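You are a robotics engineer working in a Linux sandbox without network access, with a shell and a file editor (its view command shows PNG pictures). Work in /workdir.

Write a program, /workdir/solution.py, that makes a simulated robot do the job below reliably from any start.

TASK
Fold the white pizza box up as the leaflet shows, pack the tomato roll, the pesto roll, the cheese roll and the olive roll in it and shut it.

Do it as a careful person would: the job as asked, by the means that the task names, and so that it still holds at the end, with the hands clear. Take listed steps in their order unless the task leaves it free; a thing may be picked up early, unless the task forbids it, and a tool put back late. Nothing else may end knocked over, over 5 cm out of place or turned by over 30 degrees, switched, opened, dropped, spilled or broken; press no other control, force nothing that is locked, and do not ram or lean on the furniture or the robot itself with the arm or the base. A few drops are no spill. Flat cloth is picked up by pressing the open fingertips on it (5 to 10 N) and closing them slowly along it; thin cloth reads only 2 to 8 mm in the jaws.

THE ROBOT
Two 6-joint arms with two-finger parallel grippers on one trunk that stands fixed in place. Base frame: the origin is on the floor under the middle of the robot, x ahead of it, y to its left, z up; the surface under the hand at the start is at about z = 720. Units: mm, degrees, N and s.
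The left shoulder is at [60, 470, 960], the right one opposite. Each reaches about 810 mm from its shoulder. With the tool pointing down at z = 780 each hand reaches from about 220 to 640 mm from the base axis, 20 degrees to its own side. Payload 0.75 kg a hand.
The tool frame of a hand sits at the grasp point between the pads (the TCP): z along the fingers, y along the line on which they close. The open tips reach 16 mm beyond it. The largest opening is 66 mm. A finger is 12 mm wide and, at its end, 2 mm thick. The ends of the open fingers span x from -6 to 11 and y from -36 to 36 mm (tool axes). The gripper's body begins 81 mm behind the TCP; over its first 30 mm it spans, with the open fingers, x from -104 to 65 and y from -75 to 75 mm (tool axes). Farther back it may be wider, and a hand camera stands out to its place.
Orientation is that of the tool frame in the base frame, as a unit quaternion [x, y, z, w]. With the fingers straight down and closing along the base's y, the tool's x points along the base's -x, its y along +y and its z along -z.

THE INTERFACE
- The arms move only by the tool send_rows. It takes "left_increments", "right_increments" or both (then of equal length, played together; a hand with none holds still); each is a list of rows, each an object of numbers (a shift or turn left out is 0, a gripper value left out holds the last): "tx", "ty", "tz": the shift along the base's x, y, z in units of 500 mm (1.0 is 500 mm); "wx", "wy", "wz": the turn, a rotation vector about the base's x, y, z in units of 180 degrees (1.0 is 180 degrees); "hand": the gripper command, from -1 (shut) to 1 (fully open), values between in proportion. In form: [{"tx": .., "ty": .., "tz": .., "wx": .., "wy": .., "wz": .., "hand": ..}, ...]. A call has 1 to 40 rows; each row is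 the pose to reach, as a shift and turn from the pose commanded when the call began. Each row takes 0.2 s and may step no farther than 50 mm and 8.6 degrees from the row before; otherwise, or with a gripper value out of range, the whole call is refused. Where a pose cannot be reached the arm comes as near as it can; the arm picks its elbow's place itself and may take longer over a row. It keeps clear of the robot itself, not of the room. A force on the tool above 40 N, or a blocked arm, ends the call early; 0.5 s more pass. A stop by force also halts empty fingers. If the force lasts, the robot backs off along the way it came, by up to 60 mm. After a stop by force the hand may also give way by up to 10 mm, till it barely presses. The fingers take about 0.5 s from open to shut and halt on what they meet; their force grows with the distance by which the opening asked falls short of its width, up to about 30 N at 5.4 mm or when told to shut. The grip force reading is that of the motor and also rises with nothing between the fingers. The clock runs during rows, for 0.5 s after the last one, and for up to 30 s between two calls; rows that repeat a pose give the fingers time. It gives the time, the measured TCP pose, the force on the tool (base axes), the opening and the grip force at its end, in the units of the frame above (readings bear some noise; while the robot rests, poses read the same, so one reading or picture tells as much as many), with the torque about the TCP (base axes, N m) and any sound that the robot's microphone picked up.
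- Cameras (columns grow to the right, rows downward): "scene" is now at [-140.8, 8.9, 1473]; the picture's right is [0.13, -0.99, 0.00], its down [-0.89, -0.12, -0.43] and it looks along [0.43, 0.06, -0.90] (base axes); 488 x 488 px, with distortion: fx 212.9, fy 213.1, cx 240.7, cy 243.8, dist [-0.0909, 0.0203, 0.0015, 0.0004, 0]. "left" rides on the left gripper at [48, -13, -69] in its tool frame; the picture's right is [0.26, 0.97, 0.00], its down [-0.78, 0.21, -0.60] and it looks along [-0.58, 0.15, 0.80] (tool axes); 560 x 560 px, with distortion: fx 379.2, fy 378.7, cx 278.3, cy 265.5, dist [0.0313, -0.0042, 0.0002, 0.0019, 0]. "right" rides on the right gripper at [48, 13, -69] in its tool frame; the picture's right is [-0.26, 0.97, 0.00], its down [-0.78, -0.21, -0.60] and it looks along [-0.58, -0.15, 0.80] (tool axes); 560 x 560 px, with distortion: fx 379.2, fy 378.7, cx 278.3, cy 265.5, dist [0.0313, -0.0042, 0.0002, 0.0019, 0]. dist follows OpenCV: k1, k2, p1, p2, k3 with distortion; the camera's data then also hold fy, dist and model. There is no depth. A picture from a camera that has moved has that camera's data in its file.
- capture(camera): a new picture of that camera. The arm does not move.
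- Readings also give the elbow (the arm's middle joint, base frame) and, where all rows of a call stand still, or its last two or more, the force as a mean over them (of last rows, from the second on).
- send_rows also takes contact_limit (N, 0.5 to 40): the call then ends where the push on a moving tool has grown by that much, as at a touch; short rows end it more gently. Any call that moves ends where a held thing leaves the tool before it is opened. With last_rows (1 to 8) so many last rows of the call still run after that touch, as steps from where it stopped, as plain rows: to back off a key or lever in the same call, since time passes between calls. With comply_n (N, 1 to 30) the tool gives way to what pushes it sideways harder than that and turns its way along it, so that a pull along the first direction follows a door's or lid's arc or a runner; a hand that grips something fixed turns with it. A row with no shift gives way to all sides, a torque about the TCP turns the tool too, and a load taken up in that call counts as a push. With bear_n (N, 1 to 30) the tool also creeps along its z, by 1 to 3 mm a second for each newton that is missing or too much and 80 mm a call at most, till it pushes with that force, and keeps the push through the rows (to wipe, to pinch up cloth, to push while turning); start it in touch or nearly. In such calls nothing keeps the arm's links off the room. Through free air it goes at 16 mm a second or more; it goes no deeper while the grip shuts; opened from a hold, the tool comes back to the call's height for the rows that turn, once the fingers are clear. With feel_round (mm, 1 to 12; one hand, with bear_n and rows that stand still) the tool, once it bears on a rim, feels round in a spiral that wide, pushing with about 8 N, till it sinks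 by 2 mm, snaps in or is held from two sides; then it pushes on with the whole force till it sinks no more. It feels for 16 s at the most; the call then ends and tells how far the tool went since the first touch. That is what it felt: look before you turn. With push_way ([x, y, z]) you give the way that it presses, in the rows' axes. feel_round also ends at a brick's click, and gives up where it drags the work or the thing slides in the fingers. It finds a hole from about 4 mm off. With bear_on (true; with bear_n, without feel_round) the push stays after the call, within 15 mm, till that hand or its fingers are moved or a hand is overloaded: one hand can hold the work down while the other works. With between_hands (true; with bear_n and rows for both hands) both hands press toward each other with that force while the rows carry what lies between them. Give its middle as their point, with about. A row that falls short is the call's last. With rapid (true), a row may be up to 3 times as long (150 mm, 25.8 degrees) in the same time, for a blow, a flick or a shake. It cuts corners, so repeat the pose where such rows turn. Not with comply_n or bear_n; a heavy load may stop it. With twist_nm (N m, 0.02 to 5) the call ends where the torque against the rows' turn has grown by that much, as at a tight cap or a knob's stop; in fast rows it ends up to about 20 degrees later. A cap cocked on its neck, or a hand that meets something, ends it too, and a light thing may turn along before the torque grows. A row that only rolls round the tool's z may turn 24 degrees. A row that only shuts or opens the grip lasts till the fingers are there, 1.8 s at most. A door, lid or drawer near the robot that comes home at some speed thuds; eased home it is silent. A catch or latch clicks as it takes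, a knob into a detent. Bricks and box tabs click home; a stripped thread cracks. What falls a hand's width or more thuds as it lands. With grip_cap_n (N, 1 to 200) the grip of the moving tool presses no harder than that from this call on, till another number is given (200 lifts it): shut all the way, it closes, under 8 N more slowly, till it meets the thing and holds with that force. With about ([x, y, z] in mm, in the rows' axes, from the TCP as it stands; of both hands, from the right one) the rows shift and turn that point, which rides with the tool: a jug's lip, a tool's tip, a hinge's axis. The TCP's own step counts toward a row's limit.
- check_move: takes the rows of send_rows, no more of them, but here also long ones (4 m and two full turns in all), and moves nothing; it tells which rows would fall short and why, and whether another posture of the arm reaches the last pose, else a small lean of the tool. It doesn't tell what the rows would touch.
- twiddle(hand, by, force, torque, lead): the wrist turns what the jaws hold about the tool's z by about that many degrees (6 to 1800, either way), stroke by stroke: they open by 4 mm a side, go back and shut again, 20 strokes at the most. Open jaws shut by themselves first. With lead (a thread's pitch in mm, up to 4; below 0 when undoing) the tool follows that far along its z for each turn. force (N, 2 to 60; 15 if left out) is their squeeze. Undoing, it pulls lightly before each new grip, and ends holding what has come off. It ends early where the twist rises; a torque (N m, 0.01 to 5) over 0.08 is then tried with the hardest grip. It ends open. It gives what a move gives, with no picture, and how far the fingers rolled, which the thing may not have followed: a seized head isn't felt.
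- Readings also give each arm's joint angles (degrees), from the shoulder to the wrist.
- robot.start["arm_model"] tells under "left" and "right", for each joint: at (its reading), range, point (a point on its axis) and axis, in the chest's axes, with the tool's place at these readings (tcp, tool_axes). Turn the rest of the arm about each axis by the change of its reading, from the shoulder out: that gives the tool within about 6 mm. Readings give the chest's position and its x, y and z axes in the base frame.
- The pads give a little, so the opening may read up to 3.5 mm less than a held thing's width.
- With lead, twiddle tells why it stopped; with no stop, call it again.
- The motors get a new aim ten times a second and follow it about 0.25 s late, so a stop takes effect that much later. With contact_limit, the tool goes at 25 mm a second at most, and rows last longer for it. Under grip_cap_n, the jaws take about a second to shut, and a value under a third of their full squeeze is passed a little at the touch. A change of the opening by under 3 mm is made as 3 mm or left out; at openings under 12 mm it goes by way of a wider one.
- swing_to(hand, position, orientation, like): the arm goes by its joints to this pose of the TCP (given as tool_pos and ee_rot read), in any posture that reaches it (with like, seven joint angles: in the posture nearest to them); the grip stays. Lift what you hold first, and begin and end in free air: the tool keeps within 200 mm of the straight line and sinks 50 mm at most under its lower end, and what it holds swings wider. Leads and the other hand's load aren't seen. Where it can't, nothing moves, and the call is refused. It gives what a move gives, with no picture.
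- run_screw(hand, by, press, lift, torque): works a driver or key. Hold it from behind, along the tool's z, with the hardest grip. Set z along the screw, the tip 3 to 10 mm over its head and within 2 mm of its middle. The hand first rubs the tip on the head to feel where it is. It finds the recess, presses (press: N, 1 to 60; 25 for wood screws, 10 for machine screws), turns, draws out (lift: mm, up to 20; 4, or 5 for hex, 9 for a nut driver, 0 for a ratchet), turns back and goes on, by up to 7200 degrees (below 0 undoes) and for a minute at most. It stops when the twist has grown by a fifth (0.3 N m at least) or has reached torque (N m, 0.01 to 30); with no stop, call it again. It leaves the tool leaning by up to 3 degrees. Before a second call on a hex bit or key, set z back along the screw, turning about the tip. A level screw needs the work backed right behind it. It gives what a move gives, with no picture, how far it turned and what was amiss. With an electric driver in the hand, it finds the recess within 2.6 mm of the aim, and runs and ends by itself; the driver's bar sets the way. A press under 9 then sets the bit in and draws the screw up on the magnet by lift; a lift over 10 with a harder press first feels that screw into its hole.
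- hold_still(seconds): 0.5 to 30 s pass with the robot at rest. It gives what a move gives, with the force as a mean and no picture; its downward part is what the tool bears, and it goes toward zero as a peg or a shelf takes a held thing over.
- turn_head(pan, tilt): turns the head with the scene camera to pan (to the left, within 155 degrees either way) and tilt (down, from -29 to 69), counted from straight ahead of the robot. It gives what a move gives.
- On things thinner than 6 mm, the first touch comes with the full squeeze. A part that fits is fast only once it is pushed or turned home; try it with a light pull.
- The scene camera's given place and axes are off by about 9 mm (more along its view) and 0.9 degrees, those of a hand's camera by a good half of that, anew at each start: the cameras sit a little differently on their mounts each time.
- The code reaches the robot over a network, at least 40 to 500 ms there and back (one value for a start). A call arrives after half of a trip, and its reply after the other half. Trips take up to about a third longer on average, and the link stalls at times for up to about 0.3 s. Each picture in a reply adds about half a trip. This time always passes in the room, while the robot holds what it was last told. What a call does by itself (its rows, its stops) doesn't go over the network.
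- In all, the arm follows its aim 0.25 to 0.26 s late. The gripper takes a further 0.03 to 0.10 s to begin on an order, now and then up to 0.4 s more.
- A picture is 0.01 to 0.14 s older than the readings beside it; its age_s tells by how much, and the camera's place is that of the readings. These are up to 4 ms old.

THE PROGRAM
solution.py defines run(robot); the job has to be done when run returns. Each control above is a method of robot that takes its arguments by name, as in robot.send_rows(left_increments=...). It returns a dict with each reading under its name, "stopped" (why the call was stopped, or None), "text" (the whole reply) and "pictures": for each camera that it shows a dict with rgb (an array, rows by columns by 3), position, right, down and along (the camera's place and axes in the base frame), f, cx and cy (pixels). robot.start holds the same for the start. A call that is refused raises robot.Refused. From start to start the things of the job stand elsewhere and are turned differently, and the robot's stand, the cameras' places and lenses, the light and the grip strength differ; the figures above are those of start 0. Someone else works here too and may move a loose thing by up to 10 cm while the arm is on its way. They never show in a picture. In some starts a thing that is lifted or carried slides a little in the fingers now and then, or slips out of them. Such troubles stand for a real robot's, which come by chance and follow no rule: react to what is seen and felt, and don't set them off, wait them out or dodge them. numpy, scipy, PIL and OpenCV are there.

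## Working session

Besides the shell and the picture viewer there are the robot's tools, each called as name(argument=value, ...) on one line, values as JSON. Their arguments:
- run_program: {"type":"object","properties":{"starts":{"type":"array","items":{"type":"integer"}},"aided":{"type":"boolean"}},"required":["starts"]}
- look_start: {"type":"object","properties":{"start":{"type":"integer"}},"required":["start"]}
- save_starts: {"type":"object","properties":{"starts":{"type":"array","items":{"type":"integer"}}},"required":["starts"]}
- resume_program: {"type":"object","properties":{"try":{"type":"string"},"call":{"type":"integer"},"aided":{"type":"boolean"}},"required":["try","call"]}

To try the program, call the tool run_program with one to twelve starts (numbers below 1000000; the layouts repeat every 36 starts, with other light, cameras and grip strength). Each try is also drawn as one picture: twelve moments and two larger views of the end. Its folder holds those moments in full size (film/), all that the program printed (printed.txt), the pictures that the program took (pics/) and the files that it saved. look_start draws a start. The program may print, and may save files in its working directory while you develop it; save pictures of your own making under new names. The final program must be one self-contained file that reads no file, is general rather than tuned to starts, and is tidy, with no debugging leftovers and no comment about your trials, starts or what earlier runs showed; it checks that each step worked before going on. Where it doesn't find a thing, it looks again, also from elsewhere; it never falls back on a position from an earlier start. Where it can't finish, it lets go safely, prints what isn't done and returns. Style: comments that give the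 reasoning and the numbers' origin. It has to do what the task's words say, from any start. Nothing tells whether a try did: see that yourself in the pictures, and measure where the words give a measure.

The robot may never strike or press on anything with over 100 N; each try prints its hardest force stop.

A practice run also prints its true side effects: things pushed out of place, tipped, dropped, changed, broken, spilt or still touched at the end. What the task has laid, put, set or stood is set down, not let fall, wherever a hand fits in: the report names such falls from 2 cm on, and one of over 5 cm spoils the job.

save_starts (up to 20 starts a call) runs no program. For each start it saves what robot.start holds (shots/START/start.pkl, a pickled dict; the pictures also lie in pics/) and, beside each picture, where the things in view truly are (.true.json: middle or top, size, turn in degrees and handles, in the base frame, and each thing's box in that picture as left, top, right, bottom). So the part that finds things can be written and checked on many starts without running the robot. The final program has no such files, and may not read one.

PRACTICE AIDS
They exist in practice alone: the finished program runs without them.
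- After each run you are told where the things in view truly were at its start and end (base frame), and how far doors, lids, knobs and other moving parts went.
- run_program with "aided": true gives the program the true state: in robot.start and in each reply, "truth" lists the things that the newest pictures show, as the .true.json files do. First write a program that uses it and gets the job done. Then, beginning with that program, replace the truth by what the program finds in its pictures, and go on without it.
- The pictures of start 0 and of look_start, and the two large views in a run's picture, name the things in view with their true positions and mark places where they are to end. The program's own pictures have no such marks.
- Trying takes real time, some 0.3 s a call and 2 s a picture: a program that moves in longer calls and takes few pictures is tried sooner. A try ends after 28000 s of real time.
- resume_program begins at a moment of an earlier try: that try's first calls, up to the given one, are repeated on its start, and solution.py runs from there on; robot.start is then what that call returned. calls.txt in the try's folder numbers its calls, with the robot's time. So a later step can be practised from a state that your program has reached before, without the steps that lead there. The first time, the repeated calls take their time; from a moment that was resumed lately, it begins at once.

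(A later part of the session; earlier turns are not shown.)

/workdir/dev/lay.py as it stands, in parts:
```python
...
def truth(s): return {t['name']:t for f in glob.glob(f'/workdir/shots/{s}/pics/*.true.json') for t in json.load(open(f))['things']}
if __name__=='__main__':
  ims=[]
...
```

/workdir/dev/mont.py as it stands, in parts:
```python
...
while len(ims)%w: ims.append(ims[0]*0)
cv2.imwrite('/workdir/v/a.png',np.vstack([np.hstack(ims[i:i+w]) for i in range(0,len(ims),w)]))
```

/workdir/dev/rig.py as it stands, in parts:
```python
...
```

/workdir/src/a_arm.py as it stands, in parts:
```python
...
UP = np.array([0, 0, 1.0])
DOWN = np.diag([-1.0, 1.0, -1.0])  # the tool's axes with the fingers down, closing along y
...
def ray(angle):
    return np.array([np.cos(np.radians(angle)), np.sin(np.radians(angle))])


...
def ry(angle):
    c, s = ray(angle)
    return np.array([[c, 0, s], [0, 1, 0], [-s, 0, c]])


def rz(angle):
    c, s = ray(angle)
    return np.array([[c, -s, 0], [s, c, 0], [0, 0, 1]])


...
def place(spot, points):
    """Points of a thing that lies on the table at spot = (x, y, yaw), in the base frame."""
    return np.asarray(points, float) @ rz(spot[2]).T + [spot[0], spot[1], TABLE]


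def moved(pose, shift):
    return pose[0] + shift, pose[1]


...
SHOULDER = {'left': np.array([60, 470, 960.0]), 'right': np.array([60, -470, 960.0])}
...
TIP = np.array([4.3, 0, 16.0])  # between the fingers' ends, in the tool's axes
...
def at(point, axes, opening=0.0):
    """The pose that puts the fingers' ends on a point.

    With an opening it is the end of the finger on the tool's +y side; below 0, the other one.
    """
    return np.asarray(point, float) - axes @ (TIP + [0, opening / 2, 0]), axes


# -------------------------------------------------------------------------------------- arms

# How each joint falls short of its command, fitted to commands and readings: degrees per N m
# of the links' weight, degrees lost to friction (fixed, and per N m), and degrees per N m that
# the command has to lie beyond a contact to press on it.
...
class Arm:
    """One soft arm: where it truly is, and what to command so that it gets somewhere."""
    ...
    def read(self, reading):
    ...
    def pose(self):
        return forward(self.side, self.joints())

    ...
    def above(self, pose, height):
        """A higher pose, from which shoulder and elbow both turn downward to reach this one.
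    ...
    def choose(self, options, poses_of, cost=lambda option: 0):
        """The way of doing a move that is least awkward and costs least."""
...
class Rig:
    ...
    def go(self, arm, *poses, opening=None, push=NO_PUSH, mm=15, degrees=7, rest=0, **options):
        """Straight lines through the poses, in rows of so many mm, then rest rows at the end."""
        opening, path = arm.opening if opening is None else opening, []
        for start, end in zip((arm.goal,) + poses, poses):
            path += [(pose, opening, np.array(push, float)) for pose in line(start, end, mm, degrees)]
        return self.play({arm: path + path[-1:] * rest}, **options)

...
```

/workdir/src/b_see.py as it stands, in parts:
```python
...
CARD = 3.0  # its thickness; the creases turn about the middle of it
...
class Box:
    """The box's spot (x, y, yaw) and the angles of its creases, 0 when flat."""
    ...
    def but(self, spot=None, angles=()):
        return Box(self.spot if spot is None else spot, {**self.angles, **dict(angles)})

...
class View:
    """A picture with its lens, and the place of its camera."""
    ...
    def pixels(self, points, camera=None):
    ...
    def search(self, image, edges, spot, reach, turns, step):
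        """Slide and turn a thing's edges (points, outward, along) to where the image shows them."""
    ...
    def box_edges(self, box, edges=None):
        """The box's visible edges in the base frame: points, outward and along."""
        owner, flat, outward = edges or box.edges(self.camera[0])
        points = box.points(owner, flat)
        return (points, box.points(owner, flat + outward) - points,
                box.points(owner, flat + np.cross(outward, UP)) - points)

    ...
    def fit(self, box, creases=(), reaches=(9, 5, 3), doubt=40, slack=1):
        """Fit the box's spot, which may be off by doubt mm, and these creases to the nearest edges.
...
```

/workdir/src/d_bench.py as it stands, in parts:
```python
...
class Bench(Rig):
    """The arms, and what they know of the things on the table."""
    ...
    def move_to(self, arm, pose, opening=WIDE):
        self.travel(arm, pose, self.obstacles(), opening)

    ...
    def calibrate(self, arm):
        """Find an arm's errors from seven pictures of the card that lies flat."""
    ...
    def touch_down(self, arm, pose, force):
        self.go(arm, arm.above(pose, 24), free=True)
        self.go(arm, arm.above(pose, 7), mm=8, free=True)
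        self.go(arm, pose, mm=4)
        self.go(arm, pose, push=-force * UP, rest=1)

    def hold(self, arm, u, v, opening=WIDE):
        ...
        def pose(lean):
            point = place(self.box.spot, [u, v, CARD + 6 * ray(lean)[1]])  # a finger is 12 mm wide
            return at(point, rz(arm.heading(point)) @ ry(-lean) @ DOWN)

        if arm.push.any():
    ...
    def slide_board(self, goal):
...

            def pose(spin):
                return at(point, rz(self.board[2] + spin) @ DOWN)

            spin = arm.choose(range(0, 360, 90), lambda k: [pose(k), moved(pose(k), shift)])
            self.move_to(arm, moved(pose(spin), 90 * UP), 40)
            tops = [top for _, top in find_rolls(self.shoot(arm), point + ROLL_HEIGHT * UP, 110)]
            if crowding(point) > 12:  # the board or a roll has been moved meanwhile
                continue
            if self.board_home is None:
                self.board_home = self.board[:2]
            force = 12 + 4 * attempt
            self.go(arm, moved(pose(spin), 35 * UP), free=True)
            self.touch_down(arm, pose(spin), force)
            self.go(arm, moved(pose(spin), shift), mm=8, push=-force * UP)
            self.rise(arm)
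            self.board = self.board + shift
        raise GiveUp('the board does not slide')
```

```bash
                    rolls.append((name, top - ROLL_HEIGHT * UP))
        return sorted(rolls, key=lambda roll: ROLLS.index(roll[0]))

    def next_roll(self):
        rolls = self.loose_rolls(self.look_at_board(), self.board, 260)
        for spot in (self.board, (self.board + self.box.spot) / 2):
            for view in self.views(self.right, place(spot, [0, 0, 0]), 0 if rolls else 3):
                rolls = rolls or self.loose_rolls(view, spot, 320)
        return rolls[0][1] if rolls else None

    def move_roll(self, source, slot):
        arm, target = self.right, place(self.box.spot, [*slot, CARD + 1])

        def around(point, heading, lean, height=0):
            """The hand round a roll, its lower corner 3.5 mm above the roll's underside."""
            axes = rz(arm.heading(point) + heading) @ ry(-lean) @ DOWN
            sink = 8.5 - 6 * ray(lean)[1]
            return at(point + (12 + height) * UP + axes[:, 2] * sink / ray(lean)[0], axes)

        def room(pose):
            """Between the walls and the open fingers, which thicken toward the hand."""
            corners = np.array([[4.3 + x * (6 + 0.07 * d), y * (33 + 0.26 * d), 16 - d]
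                                for d, x, y in product(range(0, 80, 8), (1, -1), (1, -1))])
            u, v, z = ((pose[0] + corners @ pose[1].T - place(self.box.spot, [0, 0, 0])) @ rz(self.box.spot[2])).T
            return np.min([97.5 - abs(u), v + 85.6, 89 - v], 0)[z < 58].min()

        heading, lean = arm.choose(product(range(-40, 41, 10), range(0, 36, 5)),
                                   lambda w: [around(target, *w, z) for z in (0, 70)],
                                   lambda w: w[1] / 3 + abs(w[0]) / 10 + 5 * max(0, 10 - room(around(target, *w))))
        over_box = around(target, heading, lean, 62)
        spin = arm.choose(range(-70, 71, 10),
                          lambda k: [around(source, k, lean)] + line(around(source, k, lean, 54), over_box, 40, 15),
                          lambda k: abs(k) / 10)
        self.move_to(arm, around(source, spin, lean, 65))
        near = [top for _, top in find_rolls(self.shoot(arm), source + ROLL_HEIGHT * UP, 60)
                if np.hypot(*(top - source)[:2]) < 25]
        if not near:
            raise Astray
        source = near[0] - ROLL_HEIGHT * UP
        # Dough keeps a dent from 7 N on; half of that carries a roll.
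        self.go(arm, around(source, spin, lean, 24), free=True, grip_cap_n=3.5)
        self.go(arm, around(source, spin, lean), mm=8, free=True)
        self.grip(arm, 0, 3.5, rest=6)
        carry = ((around(source, spin, lean, TABLE + 66 - source[2]), 15), (over_box, 25),
                 (around(target, heading, lean, 12), 15), (around(target, heading, lean), 4))
        for pose, mm in carry:
            if arm.gap < 35:  # the fingers are empty
                break
            self.go(arm, pose, mm=mm, free=mm > 4, carrying=True)
        self.grip(arm, 62, 3.5)
        self.rise(arm)

    def pack(self):
        for _ in range(10):
            packed = self.packed_rolls()
            source = self.next_roll() if len(packed) < len(ROLLS) else None
            if source is None:
                break

            def crowding(slot):
                return sum(max(0, 66 - np.hypot(*(spot - slot))) for spot in packed)

            slots = [np.add(slot, shift) for slot in SLOTS for shift in product((0, -10, 10), repeat=2)]
            with suppress(Astray):
                self.move_roll(source, min(slots, key=crowding))
        if len(packed) < len(ROLLS):
            raise GiveUp(f'only {len(packed)} rolls are in the box')

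    def close_lid(self):
        """The left hand pushes the lid over; the right one holds the box, then guides the flap in."""
        left, right, start = self.left, self.right, self.box.angles['back wall']

        def face(angle, distance):  # the back wall takes the first 90 degrees, the lid the rest
            return outer_face(1, (51, distance), (min(angle, 90), max(angle - 90, 0)))

        def brace(angle):
            """One finger presses the lid near its crease, the other backs the back wall."""
            v, z = [95.5, 35] - face(angle, 50)
            return face(angle, 50), bearing([v, -z]), np.hypot(v, z)

        def pushing(spin, point, lean, gap):
            return self.across(point, spin, -lean, gap=-gap), gap, NO_PUSH

        def horn(v, z):
            return self.across((v, z), horn_spin, 35)

        def flap_at(angle, flap, z):
            root, end = (outer_face(1, (51, 178, d), (90, angle - 90, flap)) for d in (1, 40))
            return horn(root[0] + (end[0] - root[0]) * (z - root[1]) / (end[1] - root[1]), z)

        steps = [(face(start, 166) + 25 * ray(start - 90) + [25, 0], 50, 0),
                 (face(start, 166) + 8 * ray(start - 90), 50, 0), (face(start + 8, 166), 50, 0)]
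        steps += [(face(angle, distance), lean, gap) for angle, distance, lean, gap in (
            (52, 166, 50, 0), (62, 160, 50, 0), (72, 150, 50, 0), (84, 135, 50, 0), (96, 118, 50, 0),
            (108, 95, 50, 20), (120, 72, 48, 40), (132, 56, 45, 58), (144, 50, 42, 62), (155, 50, 38, 62))
            if angle > start + 8]
        horn_spin = right.choose((90, -90), lambda k: [right.above(self.across((-90.5, 54), k, 35), h) for h in (0, 24)])
        self.land(right, lambda: horn(-90.5, 54), 40, 8)
        spin = left.choose((0, 180), lambda k: [pushing(k, *step)[0] for step in steps + [brace(180)]])
        first, behind = pushing(spin, *steps[0])[0], rz(self.box.spot[2]) @ [0, 30, 0]
        self.move_to(left, moved(first, behind + 130 * UP), 0)
        self.go(left, moved(first, behind + 10 * UP), first, free=True)
        self.trace(left, [pushing(spin, *step) for step in steps[1:]], mm=10)
        self.go(right, horn(-92, 64), horn(-125, 80), mm=10)
        self.play({left: [pushing(spin, *brace(angle)) for angle in (157, 159, 161, 161)]})
        # The flap rests short of a right angle, so it is pushed 10 degrees past one as it goes in.
        self.go(right, flap_at(161, 101, 82), mm=5, rest=1)
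        for way in (((163, 76), (165, 70), (167, 65)), ((169, 63), (171, 63))):
            self.play({left: [pushing(spin, *brace(angle)) for angle, _ in way],
                       right: [(flap_at(angle, 99, z), 40, NO_PUSH) for angle, z in way]})
        self.go(right, horn(-110, 70), mm=8)
        self.play({left: [pushing(spin, *brace(angle)) for angle in (173, 175, 177, 179, 180)]})
        self.go(right, horn(-110, 85), horn(-72, 75), mm=12)
        self.go(right, horn(-72, 55), mm=4)
        self.go(right, horn(-72, 54), push=-8 * UP, rest=2)
        self.wait(10)
        self.box = self.box.but(angles={'back wall': 90, 'lid': 90, 'lid flap': 90})
        for arm in self.arms:
            self.rise(arm)

    def shut(self):
        self.slide(PACK_SPOT)
        self.look(self.left, 'back wall')
        self.close_lid()
        self.park(self.right)
        self.look(self.left, 'lid')
        if self.box.angles['lid'] < 86:
            raise GiveUp('the lid does not stay shut')

    def put_board_back(self):
        if self.board_home is None:
            return
        clear = self.board_home[1] + self.board_reach() + 130
        if self.box.spot[1] < clear:
            self.slide((self.box.spot[0], clear + 10, 0))
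        self.park(self.left)
        self.slide_board(self.board_home)

    def steps(self):
        return (self.get_ready, self.make_room, self.raise_sides, self.turn_in_ears, self.start_inner_wall,
                self.lock_front, self.raise_back, self.fold_lid_flaps, self.pack, self.shut, self.put_board_back)


def run(robot):
    job = Job(robot)
    try:
        for step in job.steps():
            step()
        print('The box is folded, packed and shut.')
    except (GiveUp, Astray, robot.Refused) as reason:
        print(f'Not done, from "{step.__name__.replace("_", " ")}" on: {reason}')
    for arm in job.arms:
        with suppress(GiveUp, robot.Refused):
            job.withdraw(arm)
E
cat > dev/rig.py <<'E'


# ===== dev harness
import pickle,os,sys,glob,time,traceback
np.set_printoptions(precision=1,suppress=True,linewidth=200)
DRY=os.getcwd()=='/tmp/dry'
TRUE={'near side':'left side','far side':'right side','near front ear':'left front ear','far front ear':'right front ear','near back ear':'left back ear','far back ear':'right back ear','near wing':'left lid wing','far wing':'right lid wing'}
SHORT={n:''.join(w[0] for w in n.split()).upper() for n in PANELS if n!='floor'}; SHORT.update({'far wing':'FWG','near wing':'NWG'})
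class Spy:
    def __init__(s,robot,n=0):
        s.r=robot; s.start=robot.start; s.Refused=robot.Refused; s.n=n; s.T={}; s.now={}; s.note(robot.start); s.views=[]; s.clock=0; s.calls=[]
    def note(s,r):
        s.last=r; s.clock=r.get('clock',getattr(s,'clock',0))
        if 'truth' in r:
            t=r['truth']; t=t['things'] if isinstance(t,dict) else t
            s.now={x['name'].replace('white pizza box','').strip():x for x in t}; s.T.update(s.now)
    def __getattr__(s,k):
        f=getattr(s.r,k)
        def g(**kw):
            r=f(**kw); s.n+=1; s.note(r)
            s.calls.append((s.n,k,sys._getframe(1).f_code.co_name,[x.name for x in traceback.extract_stack()][-7:-1],{a:b for a,b in r.items() if a not in('pictures','truth')},{a:(t.get('now'),t.get('centre'),t.get('yaw')) for a,t in s.now.items()}))
            snd=[l for l in r['text'].split('\n') if 'heard' in l or 'approached as far' in l]
            if snd or r['stopped']: print('  !',s.n,[x.name for x in traceback.extract_stack() if x.name not in('send','play','go','g','<module>')][-2:],(r['stopped'] or '')[:60],[l[:60] for l in snd])
            return r
        return g
    def angles(s): return {n:s.now[TRUE.get(n,n)]['now'] for n in SHORT if TRUE.get(n,n) in s.now and 'now' in s.now[TRUE.get(n,n)]}
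    def state(s):
        b=s.now.get('')
        return (f"{b['centre'][:2]} y{b['yaw']:.0f} " if b else '')+' '.join(f'{SHORT[n]}{a:.0f}' for n,a in s.angles().items() if abs(a)>.5)
def watch(cls,name,after):
    f=getattr(cls,name)
    def g(self,*a,**k):
        r=f(self,*a,**k); after(self,r,*a); return r
    g.__name__=name; setattr(cls,name,g)
def _shot(job,view,arm):
    s=job.robot; s.views.append(dict(n=s.n,side=arm.side,q=arm.q.copy(),errors=arm.errors.copy(),spot=job.box.spot,angles=job.box.angles,board=job.board,truth=s.now,pic=s.last['pictures'][arm.side],why=[x.name for x in traceback.extract_stack()][-6:-2]))
def _look(job,r,arm,*creases):
    s=job.robot; A=s.angles(); b=s.now.get(''); d=job.box.spot-[*b['centre'][:2],b['yaw']] if b else job.box.spot
    print(f" {s.n}look{arm.side[0]} {d.round().astype(int)}",*[f"{SHORT[n]}{job.box.angles[n]:.0f}/{A.get(n,np.nan):.0f}" for n in creases],end=';')
def _op(name): return lambda job,r,*a: print(f' {name}',end='')
watch(Bench,'shoot',_shot); watch(Bench,'look',_look)
watch(Bench,'calibrate',lambda job,r,arm:print(f' {job.robot.n}cal',arm.errors[:6],job.box.spot,end=';'))
watch(Bench,'look_at_board',lambda job,r:print(f' {job.robot.n}board',job.board.round(),job.robot.now.get('serving board',{}).get('centre','')[:2],end=';'))
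for _n in ('nip','sweep','bend','roll_front','seat_front','lift_lid','move_roll','close_lid'): watch(Job,_n,_op(_n))
for _n in ('drag_box','carry_by_side','survey'): watch(Bench,_n,_op(_n))
def save(job):
    s=job.robot; job.robot=None
    state=dict(job.__dict__,arms=None,left={k:v for k,v in job.left.__dict__.items() if k!='other'},right={k:v for k,v in job.right.__dict__.items() if k!='other'},box=(job.box.spot,job.box.angles))
    job.robot=s; pickle.dump(state,open(f'ck_{s.n}.pkl','wb'))
def load(robot,run,n):
    job=Job.__new__(Job); st=pickle.load(open(glob.glob(f'/workdir/runs/{run}*')[0]+f'/ck_{n}.pkl','rb')); job.__dict__=st
    for h in ('left','right'): a=Arm.__new__(Arm); a.__dict__=st[h]; setattr(job,h,a)
    job.arms=job.left,job.right; job.left.other,job.right.other=job.right,job.left; job.box=Box(*st['box']); job.robot=Spy(robot,n); return job
def drive(job,steps):
    s=job.robot
    try:
        for step in steps:
            job.stage=step.__name__; step(); job.done=step.__name__; save(job); print(f'\n== {step.__name__} ck{s.n} t{s.clock:.0f} {s.state() if VERBOSE else ""}')
        for arm in job.arms: job.withdraw(arm)
        print('END',s.state())
    except Exception as e:
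        print('\nFAILED',s.n,repr(e),[f'{x.name}:{x.lineno}' for x in traceback.extract_tb(e.__traceback__)][1:],s.state())
    finally:
        if not DRY: pickle.dump(s.views,open('views.pkl','wb')); pickle.dump(s.calls,open('calls.pkl','wb'))
VERBOSE=True
def run(robot):
    job=load(robot,*RESUME) if RESUME else Job(Spy(robot))
    steps=list(job.steps()); names=[f.__name__ for f in steps]
    first=names.index(job.done)+1 if RESUME else 0
    drive(job,steps[first:names.index(LAST)+1 if LAST else None])
E
cat > dev/dry2.py <<'E'
"""Kinematic dry run of the new program: vision is replaced by the expected outcome."""
import sys,pickle,os,json,glob
sys.path.insert(0,'/workdir/dev')
from dry import Mock
s=sys.argv[1]; st=pickle.load(open(f'/workdir/shots/{s}/start.pkl','rb'))
T={t['name']:t for f in glob.glob(f'/workdir/shots/{s}/pics/*.true.json') for t in json.load(open(f))['things']}
os.makedirs('/tmp/dry',exist_ok=True); os.chdir('/tmp/dry')
exec(compile(open('/workdir/solution.py').read(),'solution','exec'))
RESUME=LAST=None; VERBOSE=False
ROLLPOS=[np.array(T[k+' roll']['centre'],float) for k in ROLLS]; PACKED=[]
def cal(self,arm):
    if arm is self.left: b=T['white pizza box']; self.box=Box([*b['centre'][:2],b['yaw']])
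    n=0
    for p in islice(self.viewpoints(arm,place(self.box.spot,[0,-20,0])),7): self.move_to(arm,p); n+=1
    if n<7: print('DRY WARN few views',arm.side,n)
Bench.calibrate=cal
def look(self,arm,*creases):
    self.move_to(arm,next(self.viewpoints(arm,self.box.crease(creases[-1] if creases else 'floor')[0])))
    if creases and self.box.angles[creases[0]]<1: self.expect(creases[0],15)
Bench.look=look
Bench.shoot=lambda self,arm:None
Bench.hover=lambda self,arm,pose_of,opening:self.move_to(arm,pose_of(),opening)
def lab(self): self.move_to(self.right,next(self.viewpoints(self.right,place(self.board,[0,0,12]))))
Bench.look_at_board=lab
def find_rolls(view,middle,reach): return [('tomato',middle)] if reach==60 else []
Job.packed_rolls=lambda self:(self.look(self.right),list(PACKED))[1]
def nxt(self): self.look_at_board(); return place(self.board,[45*(-1)**len(PACKED),45*(-1)**(len(PACKED)//2),12])
Job.next_roll=nxt
_mr=Job.move_roll
def mr(self,source,slot): Arm.gap=property(lambda a:47,lambda a,v:0); _mr(self,source,slot); del Arm.gap; PACKED.append(slot)
Job.move_roll=mr
_sf=Job.seat_front
def sf(self,w): _sf(self,w); self.clicks=2
Job.seat_front=sf
m=Mock(st); run(m); print('DRY OK',m.n,'calls',round(m.t),'s')
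E
cat > dev/mk <<'E'
#!/bin/bash
# mk [last step|-] [run call] : dev build ; mk final
cd /workdir
if [ "$1" = final ]; then cat src/*.py > solution.py; python3 -m py_compile solution.py; exit; fi
cat src/*.py dev/rig.py > solution.py
[ -n "$X" ] && cat dev/$X.py >> solution.py
[ -z "$1" -o "$1" = - ] && echo "LAST=None" >> solution.py || echo "LAST='$1'" >> solution.py
[ -z "$2" ] && echo "RESUME=None" >> solution.py || echo "RESUME=('$2',$3)" >> solution.py
python3 -m py_compile solution.py
E
chmod +x dev/mk; dev/mk; time python3 dev/dry2.py 0 2>&1 | cut -c1-260 | tail -40
```

```text
 survey
== get_ready ck19 t53 

FAILED 21 GiveUp('the right hand cannot reach [473. -27. 748.]') ['make_room:1246', 'slide_board:1085', 'choose:311'] 
DRY OK 21 calls 58 s
real	0m2.612s
user	0m2.386s
sys	0m0.326s
```

```bash
cd /workdir && python3 - <<'E'
p='src/d_bench.py'; s=open(p).read()
s=s.replace('''            def pose(spin):
                return at(point, rz(self.board[2] + spin) @ DOWN)

            spin = arm.choose(range(0, 360, 90), lambda k: [pose(k), moved(pose(k), shift)])
            self.move_to(arm, moved(pose(spin), 90 * UP), 40)
''','''            pose = arm.choose((leaning(point, arm.heading(point) + heading, lean)
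                               for heading, lean in product((0, -20, 20), range(0, 41, 5))),
                              lambda p: [moved(p, 80 * UP), arm.above(p, 24), p, moved(p, shift)],
                              lambda p: np.degrees(np.arccos(-p[1][2, 2])) / 2)
            self.move_to(arm, moved(pose, 80 * UP), 34)
''')
s=s.replace('''            self.go(arm, moved(pose(spin), 35 * UP), free=True)
            self.touch_down(arm, pose(spin), force)
            self.go(arm, moved(pose(spin), shift), mm=8''','''            self.go(arm, moved(pose, 35 * UP), free=True)
            self.touch_down(arm, pose, force)
            self.go(arm, moved(pose, shift), mm=8''')
s=s.replace('''            point = place(self.box.spot, [u, v, CARD + 6 * ray(lean)[1]])  # a finger is 12 mm wide
            return at(point, rz(arm.heading(point)) @ ry(-lean) @ DOWN)
''','''            point = place(self.box.spot, [u, v, CARD])
            return leaning(point, arm.heading(point), lean)
''')
open(p,'w').write(s)
p='src/a_arm.py'; s=open(p).read()
s=s.replace('''    return np.asarray(point, float) - axes @ (TIP + [0, opening / 2, 0]), axes
''','''    return np.asarray(point, float) - axes @ (TIP + [0, opening / 2, 0]), axes


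def leaning(point, heading, lean):
    """The pose in which both fingers, 12 mm wide, stand on a level face and point outward by lean."""
    return at(point + 6 * ray(lean)[1] * UP, rz(heading) @ ry(-lean) @ DOWN)
''')
open(p,'w').write(s)
E
dev/mk; time python3 dev/dry2.py 0 2>&1 | cut -c1-260 | tail -40
```

```text
 survey
== get_ready ck19 t53 

== make_room ck31 t79 
 drag_box nip sweep carry_by_side nip sweep
== raise_sides ck107 t227 
 carry_by_side bend bend bend bend
== turn_in_ears ck176 t368 
 nip carry_by_side
== start_inner_wall ck206 t426 
 roll_front seat_front
== lock_front ck244 t497 
 nip lift_lid
== raise_back ck271 t553 
 bend bend bend
== fold_lid_flaps ck310 t649 
 move_roll move_roll move_roll move_roll
== pack ck359 t745 
 close_lid
== shut ck384 t801 
 drag_box
== put_board_back ck404 t843 
END 
DRY OK 406 calls 848 s
real	0m9.020s
user	0m8.876s
sys	0m0.346s
```

```bash
cd /workdir && for s in $(seq 1 35); do echo $s; done | xargs -P2 -I{} sh -c 'python3 dev/dry2.py {} 2>&1 | grep -E "FAILED|WARN|Error" | cut -c1-200 | sed "s/^/{}: /"'
```

```text
26:  surveyDRY WARN few views right 6
```

```bash
cd /workdir && dev/mk raise_sides
```

```text
(no output)
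```

run_program(starts=[0,26], aided=true)

```text
start 0: the program ran to its end; ended at 323 s after 197 calls; force stops 1, the hardest at 40 N; side effects: roll board was pushed out of place; picture: runs/061_start0/film.png
truly, at the start (base frame, mm): white pizza box middle [465.0, 350.0, 721.0], turned 6.0 degrees; tomato roll middle [543.0, -3.0, 742.0], turned -38.0 degrees; white pizza box inside top [465.0, 351.0, 723.0], turned 6.0 degrees; pesto roll middle [472.0, 52.0, 742.0], turned 42.0 degrees; cheese roll middle [484.0, -79.0, 742.0], turned 122.0 degrees; olive roll middle [413.0, -23.0, 742.0], turned -158.0 degrees; white pizza box back wall middle [453.0, 469.0, 721.0], turned to -0.0 degrees (shut 90.0, open 0.0); white pizza box left side middle [341.0, 337.0, 721.0], turned to 0.0 degrees (shut 90.0, open 0.0); white pizza box left back ear middle [329.0, 456.0, 721.0], turned to 0.0 degrees (shut 90.0, open 0.0); white pizza box front wall middle [477.0, 230.0, 721.0], turned to -0.0 degrees (shut 90.0, open 0.0); white pizza box right side middle [589.0, 362.0, 721.0], turned to 0.0 degrees (shut 90.0, open 0.0); white pizza box right back ear middle [577.0, 481.0, 721.0], turned to 0.0 degrees (shut 90.0, open 0.0); white pizza box wall top middle [480.0, 202.0, 721.0], turned to -0.0 degrees (shut 90.0, open 0.0); white pizza box left front ear middle [353.0, 218.0, 721.0], turned to -0.0 degrees (shut 90.0, open 0.0); white pizza box lid middle [442.0, 583.0, 721.0], turned to 0.0 degrees (shut 90.0, open 0.0); white pizza box inner wall middle [483.0, 173.0, 721.0], turned to -0.0 degrees (shut 90.0, open 0.0)
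truly, at the end (base frame, mm): white pizza box middle [445.0, 218.0, 722.0], turned -1.0 degrees; tomato roll middle [462.0, -285.0, 742.0], turned -38.0 degrees; white pizza box inside top [445.0, 219.0, 723.0], turned -1.0 degrees; pesto roll middle [391.0, -229.0, 742.0], turned 42.0 degrees; cheese roll middle [402.0, -360.0, 742.0], turned 122.0 degrees; olive roll middle [332.0, -304.0, 742.0], turned -158.0 degrees; white pizza box left side middle [321.0, 219.0, 722.0], turned to 0.0 degrees (shut 90.0, open 0.0); white pizza box left back ear middle [322.0, 338.0, 722.0], turned to 0.0 degrees (shut 90.0, open 0.0); white pizza box left front ear middle [320.0, 99.0, 722.0], turned to 0.2 degrees (shut 90.0, open 0.0); white pizza box left lid wing middle [333.0, 456.0, 722.0], turned to 0.0 degrees (shut 90.0, open 0.0); white pizza box back wall middle [447.0, 337.0, 721.0], turned to -0.0 degrees (shut 90.0, open 0.0); serving board middle [397.0, -294.0, 726.0], turned -38.0 degrees; white pizza box front wall middle [444.0, 98.0, 722.0], turned to 0.1 degrees (shut 90.0, open 0.0); white pizza box lid middle [448.0, 452.0, 721.0], turned to 0.0 degrees (shut 90.0, open 0.0); white pizza box wall top middle [444.0, 69.0, 722.0], turned to -0.0 degrees (shut 90.0, open 0.0); white pizza box right side middle [547.0, 217.0, 747.0], turned to 84.3 degrees (shut 90.0, open 0.0)
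truly, parts that move: white pizza box back wall turns from 90 (shut) to 0 (open) degrees: -0 at the start, -0.5 to 0.1 on the way, -0 at the end; white pizza box left side turns from 90 (shut) to 0 (open) degrees: 0 at the start, 0 to 0 on the way, 0 at the end; white pizza box left back ear turns from 90 (shut) to 0 (open) degrees: 0 at the start, 0 to 0 on the way, 0 at the end; white pizza box front wall turns from 90 (shut) to 0 (open) degrees: -0 at the start, -0 to 0.2 on the way, 0.1 at the end; white pizza box right side turns from 90 (shut) to 0 (open) degrees: 0 at the start, 0 to 141.9 on the way, 84.3 at the end; white pizza box right back ear turns from 90 (shut) to 0 (open) degrees: 0 at the start, -12.6 to 0 on the way, -0.4 at the end; white pizza box wall top turns from 90 (shut) to 0 (open) degrees: -0 at the start, -0 to -0 on the way, -0 at the end; white pizza box left front ear turns from 90 (shut) to 0 (open) degrees: -0 at the start, -0 to 0.2 on the way, 0.2 at the end
 survey 17cal [ 0.1  0.1 -0.1 -2.6 -0.5 -2.7] [468.8 356.    6.5]; 32cal [-0.   0.   0.3  0.2 -0.5  1. ] [465.5 350.8   6. ];
== get_ready ck33 t61 [465.0, 350.0] y6 
 35board [478. -16. -38.] [478.0, -13.0]; 37board [486.  -6. -39.] [478.0, -13.0]; 48board [ 404. -288.  -38.] [397.0, -294.0];
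== make_room ck49 t88 [465.0, 350.0] y6 
 51lookl [4 6 0]; drag_box 62lookl [4 6 1]; drag_box 73lookl [4 6 0]; nip 89lookl [5 4 1] FS6/7; nip 105lookl [3 6 0] FS23/23; sweep 121lookl [4 6 0] FS84/84; carry_by_side 133lookl [4 6 1]; nip 149lookl [4 6 1] NS1/0; nip 165lookl [4 6 1] NS1/0;  ! 174 ['fold', 'nip'] stopped in row 4 (left hand): the force on the tool passed i []
 nip 181lookl [5 5 1] NS1/0; nip 197lookl [5 5 1] NS1/0;
FAILED 197 GiveUp('the near side does not stay folded') ['raise_sides:1257', 'fold:1130'] [445.0, 218.0] y-1 FS84

start 26: the program ran to its end; ended at 97 s after 54 calls; force stops 0; side effects: none; picture: runs/061_start26/film.png
truly, at the start (base frame, mm): white pizza box middle [510.0, 374.0, 721.0], turned 34.0 degrees; tomato roll middle [505.0, -56.0, 742.0], turned -108.0 degrees; white pizza box inside top [509.0, 375.0, 723.0], turned 34.0 degrees; pesto roll middle [532.0, 29.0, 742.0], turned -28.0 degrees; cheese roll middle [413.0, -27.0, 742.0], turned 52.0 degrees; olive roll middle [441.0, 59.0, 742.0], turned 132.0 degrees; white pizza box left side middle [406.0, 305.0, 721.0], turned to 0.0 degrees (shut 90.0, open 0.0); white pizza box left back ear middle [340.0, 404.0, 721.0], turned to 0.0 degrees (shut 90.0, open 0.0); serving board middle [473.0, 1.0, 726.0], turned -108.0 degrees; white pizza box left front ear middle [472.0, 205.0, 721.0], turned to -0.0 degrees (shut 90.0, open 0.0); white pizza box back wall middle [444.0, 474.0, 721.0], turned to -0.0 degrees (shut 90.0, open 0.0); white pizza box front wall middle [576.0, 274.0, 721.0], turned to -0.0 degrees (shut 90.0, open 0.0); white pizza box wall top middle [592.0, 250.0, 721.0], turned to -0.0 degrees (shut 90.0, open 0.0); white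 pizza box left lid wing middle [283.0, 509.0, 721.0], turned to 0.0 degrees (shut 90.0, open 0.0); white pizza box inner wall middle [608.0, 226.0, 721.0], turned to -0.0 degrees (shut 90.0, open 0.0); white pizza box lid middle [380.0, 569.0, 721.0], turned to 0.0 degrees (shut 90.0, open 0.0)
truly, at the end (base frame, mm): white pizza box middle [510.0, 374.0, 721.0], turned 34.0 degrees; tomato roll middle [505.0, -56.0, 742.0], turned -108.0 degrees; white pizza box inside top [509.0, 375.0, 723.0], turned 34.0 degrees; pesto roll middle [532.0, 29.0, 742.0], turned -28.0 degrees; cheese roll middle [413.0, -27.0, 742.0], turned 52.0 degrees; olive roll middle [441.0, 59.0, 742.0], turned 132.0 degrees; white pizza box left lid wing middle [283.0, 509.0, 721.0], turned to 0.0 degrees (shut 90.0, open 0.0); white pizza box left back ear middle [340.0, 404.0, 721.0], turned to 0.0 degrees (shut 90.0, open 0.0); white pizza box lid middle [380.0, 569.0, 721.0], turned to 0.0 degrees (shut 90.0, open 0.0); white pizza box back wall middle [444.0, 474.0, 721.0], turned to -0.0 degrees (shut 90.0, open 0.0); white pizza box left side middle [406.0, 305.0, 721.0], turned to 0.0 degrees (shut 90.0, open 0.0); white pizza box lid flap middle [319.0, 661.0, 721.0], turned to 0.0 degrees (shut 90.0, open 0.0); white pizza box right lid wing middle [474.0, 635.0, 721.0], turned to 0.0 degrees (shut 90.0, open 0.0); white pizza box right back ear middle [548.0, 542.0, 721.0], turned to 0.0 degrees (shut 90.0, open 0.0); white pizza box right side middle [614.0, 443.0, 721.0], turned to 0.0 degrees (shut 90.0, open 0.0); white pizza box left front ear middle [472.0, 205.0, 721.0], turned to -0.0 degrees (shut 90.0, open 0.0)
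truly, parts that move: white pizza box left side turns from 90 (shut) to 0 (open) degrees: 0 at the start, 0 to 0 on the way, 0 at the end; white pizza box left back ear turns from 90 (shut) to 0 (open) degrees: 0 at the start, 0 to 0 on the way, 0 at the end; white pizza box left front ear turns from 90 (shut) to 0 (open) degrees: -0 at the start, -0 to -0 on the way, -0 at the end; white pizza box back wall turns from 90 (shut) to 0 (open) degrees: -0 at the start, -0 to -0 on the way, -0 at the end; white pizza box front wall turns from 90 (shut) to 0 (open) degrees: -0 at the start, -0 to -0 on the way, -0 at the end; white pizza box wall top turns from 90 (shut) to 0 (open) degrees: -0 at the start, -0 to -0 on the way, -0 at the end; white pizza box left lid wing turns from 90 (shut) to 0 (open) degrees: 0 at the start, 0 to 0 on the way, 0 at the end; white pizza box inner wall turns from 90 (shut) to 0 (open) degrees: -0 at the start, -0 to -0 on the way, -0 at the end
 survey survey survey survey
FAILED 54 GiveUp('the left camera does not show the box clearly') ['get_ready:1241', 'g:1608', 'calibrate:916'] [510.0, 374.0] y34
```

```bash
cd /workdir && cat > dev/L.py <<'E'
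import glob,pickle,sys,os
for _f in sorted(glob.glob('/workdir/src/*.py')): exec(compile(open(_f).read(),_f,'exec'))
np.set_printoptions(precision=1,suppress=True,linewidth=200)
TRUE={'near side':'left side','far side':'right side','near front ear':'left front ear','far front ear':'right front ear','near back ear':'left back ear','far back ear':'right back ear','near wing':'left lid wing','far wing':'right lid wing'}
def rdir(r): 
    a,_,b=r.partition(':'); return sorted(glob.glob(f'/workdir/runs/{a}_start{b or "*"}'))[0]
def views(r): return pickle.load(open(rdir(r)+'/views.pkl','rb'))
def calls(r): return pickle.load(open(rdir(r)+'/calls.pkl','rb'))
class A: pass
def view_of(d):
    a=A(); a.side,a.q,a.errors=d['side'],d['q'],d['errors']; return View(d['pic'],a)
def draw(v,box=None,size=420,tag='',found=None):
    im=v.rgb[...,::-1].astype(np.uint8).copy()
    if box is not None:
        for p in v.pixels(v.box_edges(box)[0]):
            if abs(p).max()<2000: cv2.circle(im,tuple(p.round().astype(int).tolist()),1,(0,0,255),-1)
    if found is not None:
        for p in found: cv2.circle(im,tuple(p.round().astype(int).tolist()),2,(0,200,0),-1)
    im=cv2.resize(im,(size,size),interpolation=cv2.INTER_AREA); cv2.putText(im,str(tag),(3,20),0,.6,(0,255,0),2); return im
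def grid(ims,w=4):
    ims=list(ims); w=min(w,len(ims))
    while len(ims)%w: ims.append(ims[0]*0)
    cv2.imwrite('/workdir/v/a.png',np.vstack([np.hstack(ims[i:i+w]) for i in range(0,len(ims),w)]))
E
cat > dev/d1.py <<'E'
exec(open('/workdir/dev/L.py').read())
V=views('061:26'); ims=[]
for d in V[:7]:
    v=view_of(d); box=Box(d['spot']); sc,spot=v.search(v.white,v.box_edges(box),box.spot,130,range(-16,17,2),8)
    b,(P,px,n),c=v.fit(box.but(spot),(),(20,10,5,3),3,15); print(d['spot'],round(sc,2),spot,b.spot,c.sum(1),d['q']); ims.append(draw(v,Box(spot),tag=d['n'],found=px))
grid(ims)
E
python3 dev/d1.py
```

```text
[517.4 379.3  35.2] 0.33 [523.4 345.3  39.2] [523.  346.   38.8] [138 149] [ 18.8   8.2 106.7   0.3  70.4   6. ]
[517.4 379.3  35.2] 0.33 [547.4 321.3  29.2] [547.3 321.5  29.2] [ 50 217] [  2.2  12.4  99.9  -5.1  69.3 -69. ]
[517.4 379.3  35.2] 0.45 [507.4 361.3  35.2] [507.3 361.5  35.2] [194 213] [27.1 25.3 80.   5.  75.8 73. ]
[517.4 379.3  35.2] 0.23 [523.4 385.3  39.2] [523.1 385.6  39.1] [138 225] [-16.3  -0.2 144.3  45.3  30.4 -97.6]
[517.4 379.3  35.2] 0.19 [491.4 369.3  35.2] [491.4 369.4  35.2] [158 199] [ 49.8   9.6 130.2 -40.7  37.1  99.2]
[517.4 379.3  35.2] 0.4 [507.4 369.3  35.2] [507.3 369.4  35.2] [179 192] [25.  14.9 96.2  3.6 72.5 40.8]
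[517.4 379.3  35.2] 0.31 [539.4 337.3  41.2] [539.2 337.4  41.2] [ 59 190] [  9.5   6.9 107.6  -3.1  69.9 -32. ]
```

View /workdir/v/a.png

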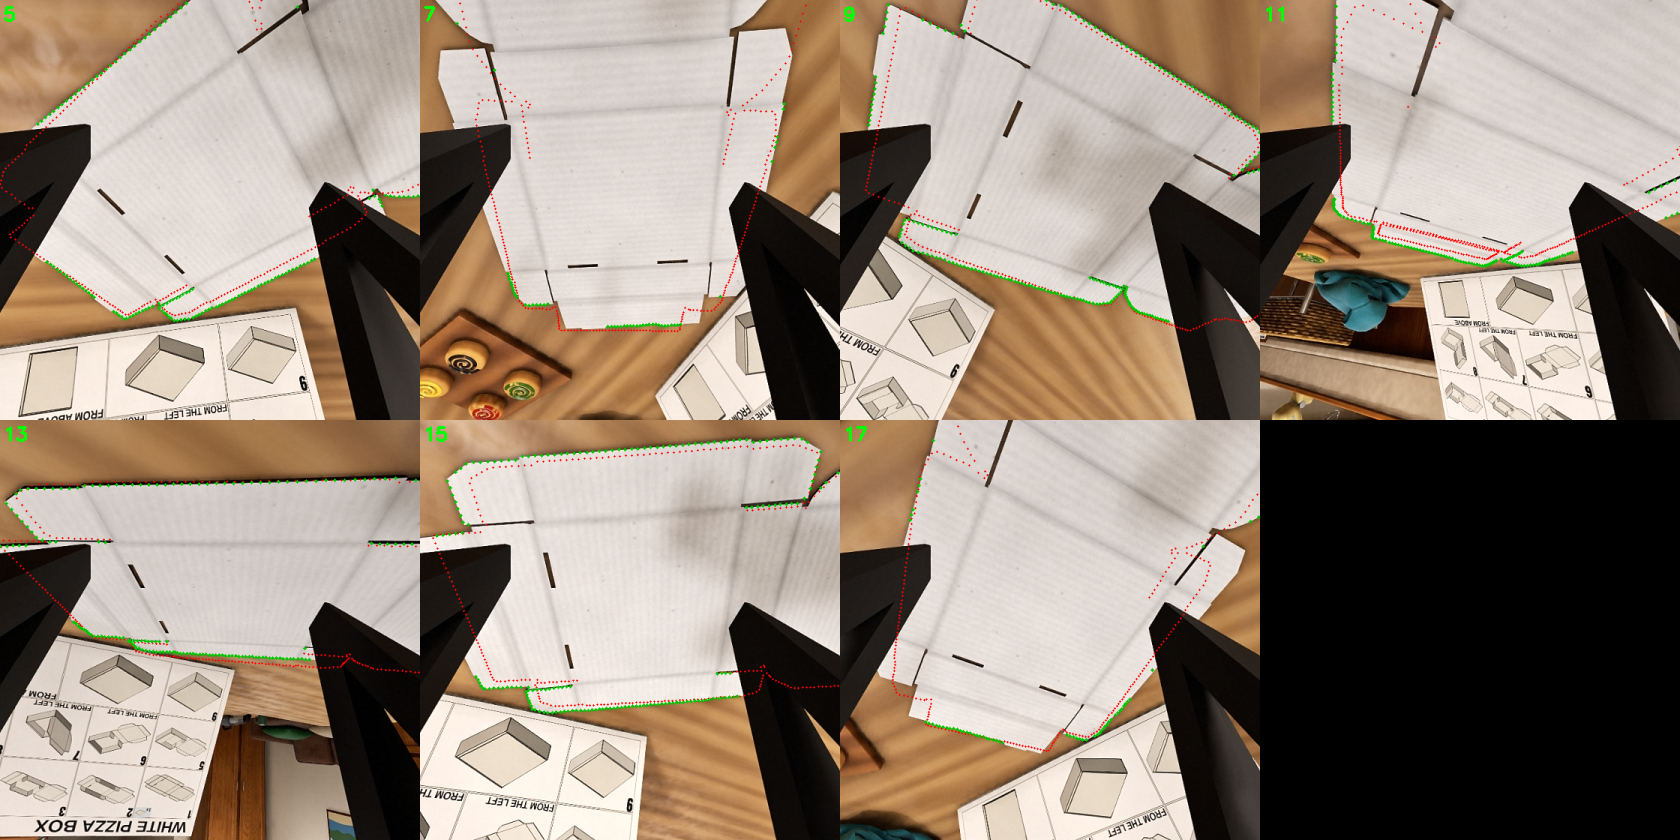

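```bash
cd /workdir && cat > dev/d2.py <<'E'
exec(open('/workdir/dev/L.py').read())
def replay(V,verbose=True):
    b=Bench.__new__(Bench); arm=A(); arm.side=V[0]['side']; arm.errors=V[0]['errors']; arm.aim=V[0]['q']; b.left=arm if arm.side=='left' else None
    b.box=Box(V[0]['spot'],V[0]['angles']); b.views=lambda *a:(view_of(d) for d in V)
    def fail(*a): raise GiveUp
    b.survey=b.look=fail
    global least_squares
    ls=least_squares
    def spy(f,x,**k):
        o=ls(f,x,**k)
        if len(x)==15 and f.__name__=='misses' and verbose: print('  ',len(o.fun),o.x,np.percentile(abs(o.fun),[50,90]).round(2).tolist(),abs(o.fun[:15]).max().round(1))
        return o
    least_squares=spy
    try: b.calibrate(arm); return arm.errors,b.box.spot
    except GiveUp: return None
    finally: least_squares=ls
if __name__=='__main__':
    V=views('061:26'); print(replay(V[:7]))
    V=views('061:0'); print(replay(V[:7])); print(replay(V[7:14]))
E
python3 dev/d2.py
```

```text
   153 [ -0.    1.3   0.9  -1.8  -0.2   0.3  -0.3  -0.    1.7  -0.    0.   -0.  502.1 377.8  34.8] [0.08, 0.31] 1.3
   323 [ -0.    1.5   0.7  -2.4  -0.   -0.5  -0.9   0.3   2.3   0.1  -0.3   0.  503.8 379.6  33.5] [0.13, 0.39] 1.5
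   517 [ -0.    1.3  -0.3  -2.5   1.2   1.1  -2.1  -0.1   8.1   0.5  -0.4  -0.  506.6 380.7  35.3] [0.15, 0.42] 2.7
   675 [ -0.    0.6  -0.8  -2.3   2.4  -0.4  -2.    2.8  15.9   0.4  -0.4  -0.  506.  380.4  33.9] [0.15, 0.49] 5.3
   853 [ -0.    0.4  -0.7  -2.3   2.3  -0.5  -1.9   3.   16.4   0.4  -0.4  -0.  506.  380.6  33.9] [0.13, 0.45] 5.5
   1006 [ -0.    0.4  -0.7  -2.3   2.3  -0.4  -2.    2.9  16.6   0.4  -0.4  -0.  506.  380.9  33.9] [0.13, 0.42] 5.5
None
   181 [  0.1   0.1   0.1  -2.3  -1.1  -0.3  -0.   -0.1   0.3  -0.1  -0.    0.  467.7 359.7   9. ] [0.12, 0.36] 0.8
   343 [  0.1   0.1   0.1  -2.7  -0.7  -2.1  -0.9  -0.5   0.3   0.1  -0.4   0.1 468.8 356.    7. ] [0.14, 0.45] 0.9
   549 [  0.1   0.3  -0.1  -2.7  -0.6  -2.1  -0.6  -0.7   0.2  -0.   -0.4   0.1 469.2 356.1   7. ] [0.09, 0.38] 0.9
   705 [  0.1   0.2  -0.1  -2.7  -0.5  -2.8  -0.3   0.5   0.7  -0.1  -0.4   0.1 469.3 356.2   6.3] [0.11, 0.41] 0.9
   886 [  0.1   0.2  -0.1  -2.6  -0.5  -2.6  -0.3   0.2   0.9  -0.   -0.4   0.1 469.  356.    6.5] [0.11, 0.39] 0.9
   1024 [  0.1   0.2  -0.1  -2.6  -0.5  -2.6  -0.3   0.3   0.9  -0.   -0.4   0.1 469.  356.1   6.5] [0.1, 0.39] 0.9
   1204 [  0.1   0.1  -0.1  -2.6  -0.5  -2.7  -0.1   0.4   1.1  -0.   -0.5   0.1 468.8 356.    6.5] [0.11, 0.39] 0.9
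(array([ 0.1,  0.1, -0.1, -2.6, -0.5, -2.7, -0.1,  0.4,  1.1, -0. , -0.5,  0.1]), array([468.8, 356. ,   6.5]))
   221 [ -0.5   0.6  -0.5   1.   -0.8  -0.2  -3.1  -0.2   1.6  -0.1   0.2  -0.  468.  354.7   6.4] [0.09, 0.25] 1.0
   463 [ -0.1   0.8  -0.7   0.2  -0.4   0.8  -3.   -1.6   2.3  -0.4  -0.1   0.  467.6 354.4   6.2] [0.11, 0.33] 1.0
   708 [ -0.1   0.1   0.1   0.3  -0.6   0.9  -2.5  -0.8   5.1  -0.3   0.    0.  466.8 353.5   6. ] [0.1, 0.3] 1.7
   996 [ -0.1   0.1   0.1   0.3  -0.6   1.   -2.5  -0.4   5.1  -0.2  -0.    0.  466.7 353.5   6. ] [0.09, 0.28] 1.7
   1208 [ -0.1   0.1   0.1   0.3  -0.5   0.9  -1.   -1.2   5.2  -0.3  -0.1   0.  466.1 352.    6.1] [0.1, 0.31] 2.0
   1581 [ -0.    0.    0.3   0.2  -0.6   1.1  -1.1  -0.4   4.2  -0.2  -0.2   0.  465.6 351.2   6. ] [0.11, 0.33] 2.4
   1854 [ -0.    0.    0.3   0.2  -0.5   1.   -0.6  -0.7   4.3  -0.2  -0.2   0.  465.5 350.8   6. ] [0.11, 0.32] 2.6
(array([-0. ,  0. ,  0.3,  0.2, -0.5,  1. , -0.6, -0.7,  4.3, -0.2, -0.2,  0. ]), array([465.5, 350.8,   6. ]))
```

```bash
cd /workdir && cat > dev/d3.py <<'E'
exec(open('/workdir/dev/L.py').read())
import json
S=set(); C=[]; E=[]
for s in range(38):
    st=pickle.load(open(f'shots/{s}/start.pkl','rb')); T={t['name']:t for f in glob.glob(f'shots/{s}/pics/*.true.json') for t in json.load(open(f))['things']}
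    S.add((*T['white pizza box']['size'],*T['white pizza box']['foot_top_z'])); C.append(st['chest position'])
    E.append([*(Arm(h,st).pose()[0]-st[h+'_tool_pos'] for h in SHOULDER),*(Arm(h,st).eye[0] for h in SHOULDER)])
print(S,np.min(C,0),np.max(C,0)); print(np.min(E,0),np.max(E,0))
for d in views('061:26')[:7]:
    v=view_of(d); t=d['truth']['']; print(v.told[0],v.lens[:4],t['box'],v.pixels(place([*t['centre'][:2],t['yaw']],[[99,94,3],[-99,94,3],[99,-94,3],[-99,-94,3]])).round().tolist())
E
python3 dev/d3.py
```

```text
{(198.0, 188.0, 3.0, 720.0, 723.0)} [ -0.2  -0.2 959.9] [  0.2   0.2 960.3]
[[ -0.   -0.   -0. ]
 [  0.   -0.   -0. ]
 [ 44.5 -13.2 -70. ]
 [ 46.5  11.8 -70. ]] [[  0.    0.    0. ]
 [  0.    0.1  -0. ]
 [ 47.3 -11.9 -66.4]
 [ 49.8  13.2 -65.3]]Traceback (most recent call last):
  File "/workdir/dev/d3.py", line 10, in <module>
    v=view_of(d); t=d['truth']['']; print(v.told[0],v.lens[:4],t['box'],v.pixels(place([*t['centre'][:2],t['yaw']],[[99,94,3],[-99,94,3],[99,-94,3],[-99,-94,3]])).round().tolist())
                                                               ~^^^^^^^
KeyError: 'box'
```

```bash
cd /workdir && cat > dev/d3.py <<'E'
exec(open('/workdir/dev/L.py').read())
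ims=[]
for s in (0,26,35,1,2,3,4,5):
    st=pickle.load(open(f'shots/{s}/start.pkl','rb')); a=Arm('left',st); v=View(st['pictures']['left'],a); p,R=a.pose()
    P=np.array([[x,y*(33+w),16-d] for x in (-1.7,10.3) for y in (1,-1) for d,w in ((0,0),(0,2),(30,0))])
    px=v.pixels(p+P@R.T); im=draw(v,size=560,tag=s,found=px)[120:400]; ims.append(im); print(s,a.eye[0],a.gap,v.lens[:4])
grid(ims,3)
E
python3 dev/d3.py
```

```text
0 [ 47.1 -12.6 -70. ] 66.1 [379.2, 378.7, 278.3, 265.5]
26 [ 47.  -12.8 -69.7] 66.0 [379.2, 378.7, 278.3, 265.5]
35 [ 46.9 -12.7 -69.9] 66.1 [379.2, 378.7, 278.3, 265.5]
1 [ 46.9 -12.7 -69.9] 66.0 [379.2, 378.7, 278.3, 265.5]
2 [ 44.5 -11.9 -66.4] 65.9 [379.2, 378.7, 278.3, 265.5]
3 [ 47.  -12.6 -69.8] 66.0 [379.2, 378.7, 278.3, 265.5]
4 [ 47.  -12.8 -69.6] 66.0 [379.2, 378.7, 278.3, 265.5]
5 [ 47.2 -12.6 -69.8] 66.0 [379.2, 378.7, 278.3, 265.5]
```

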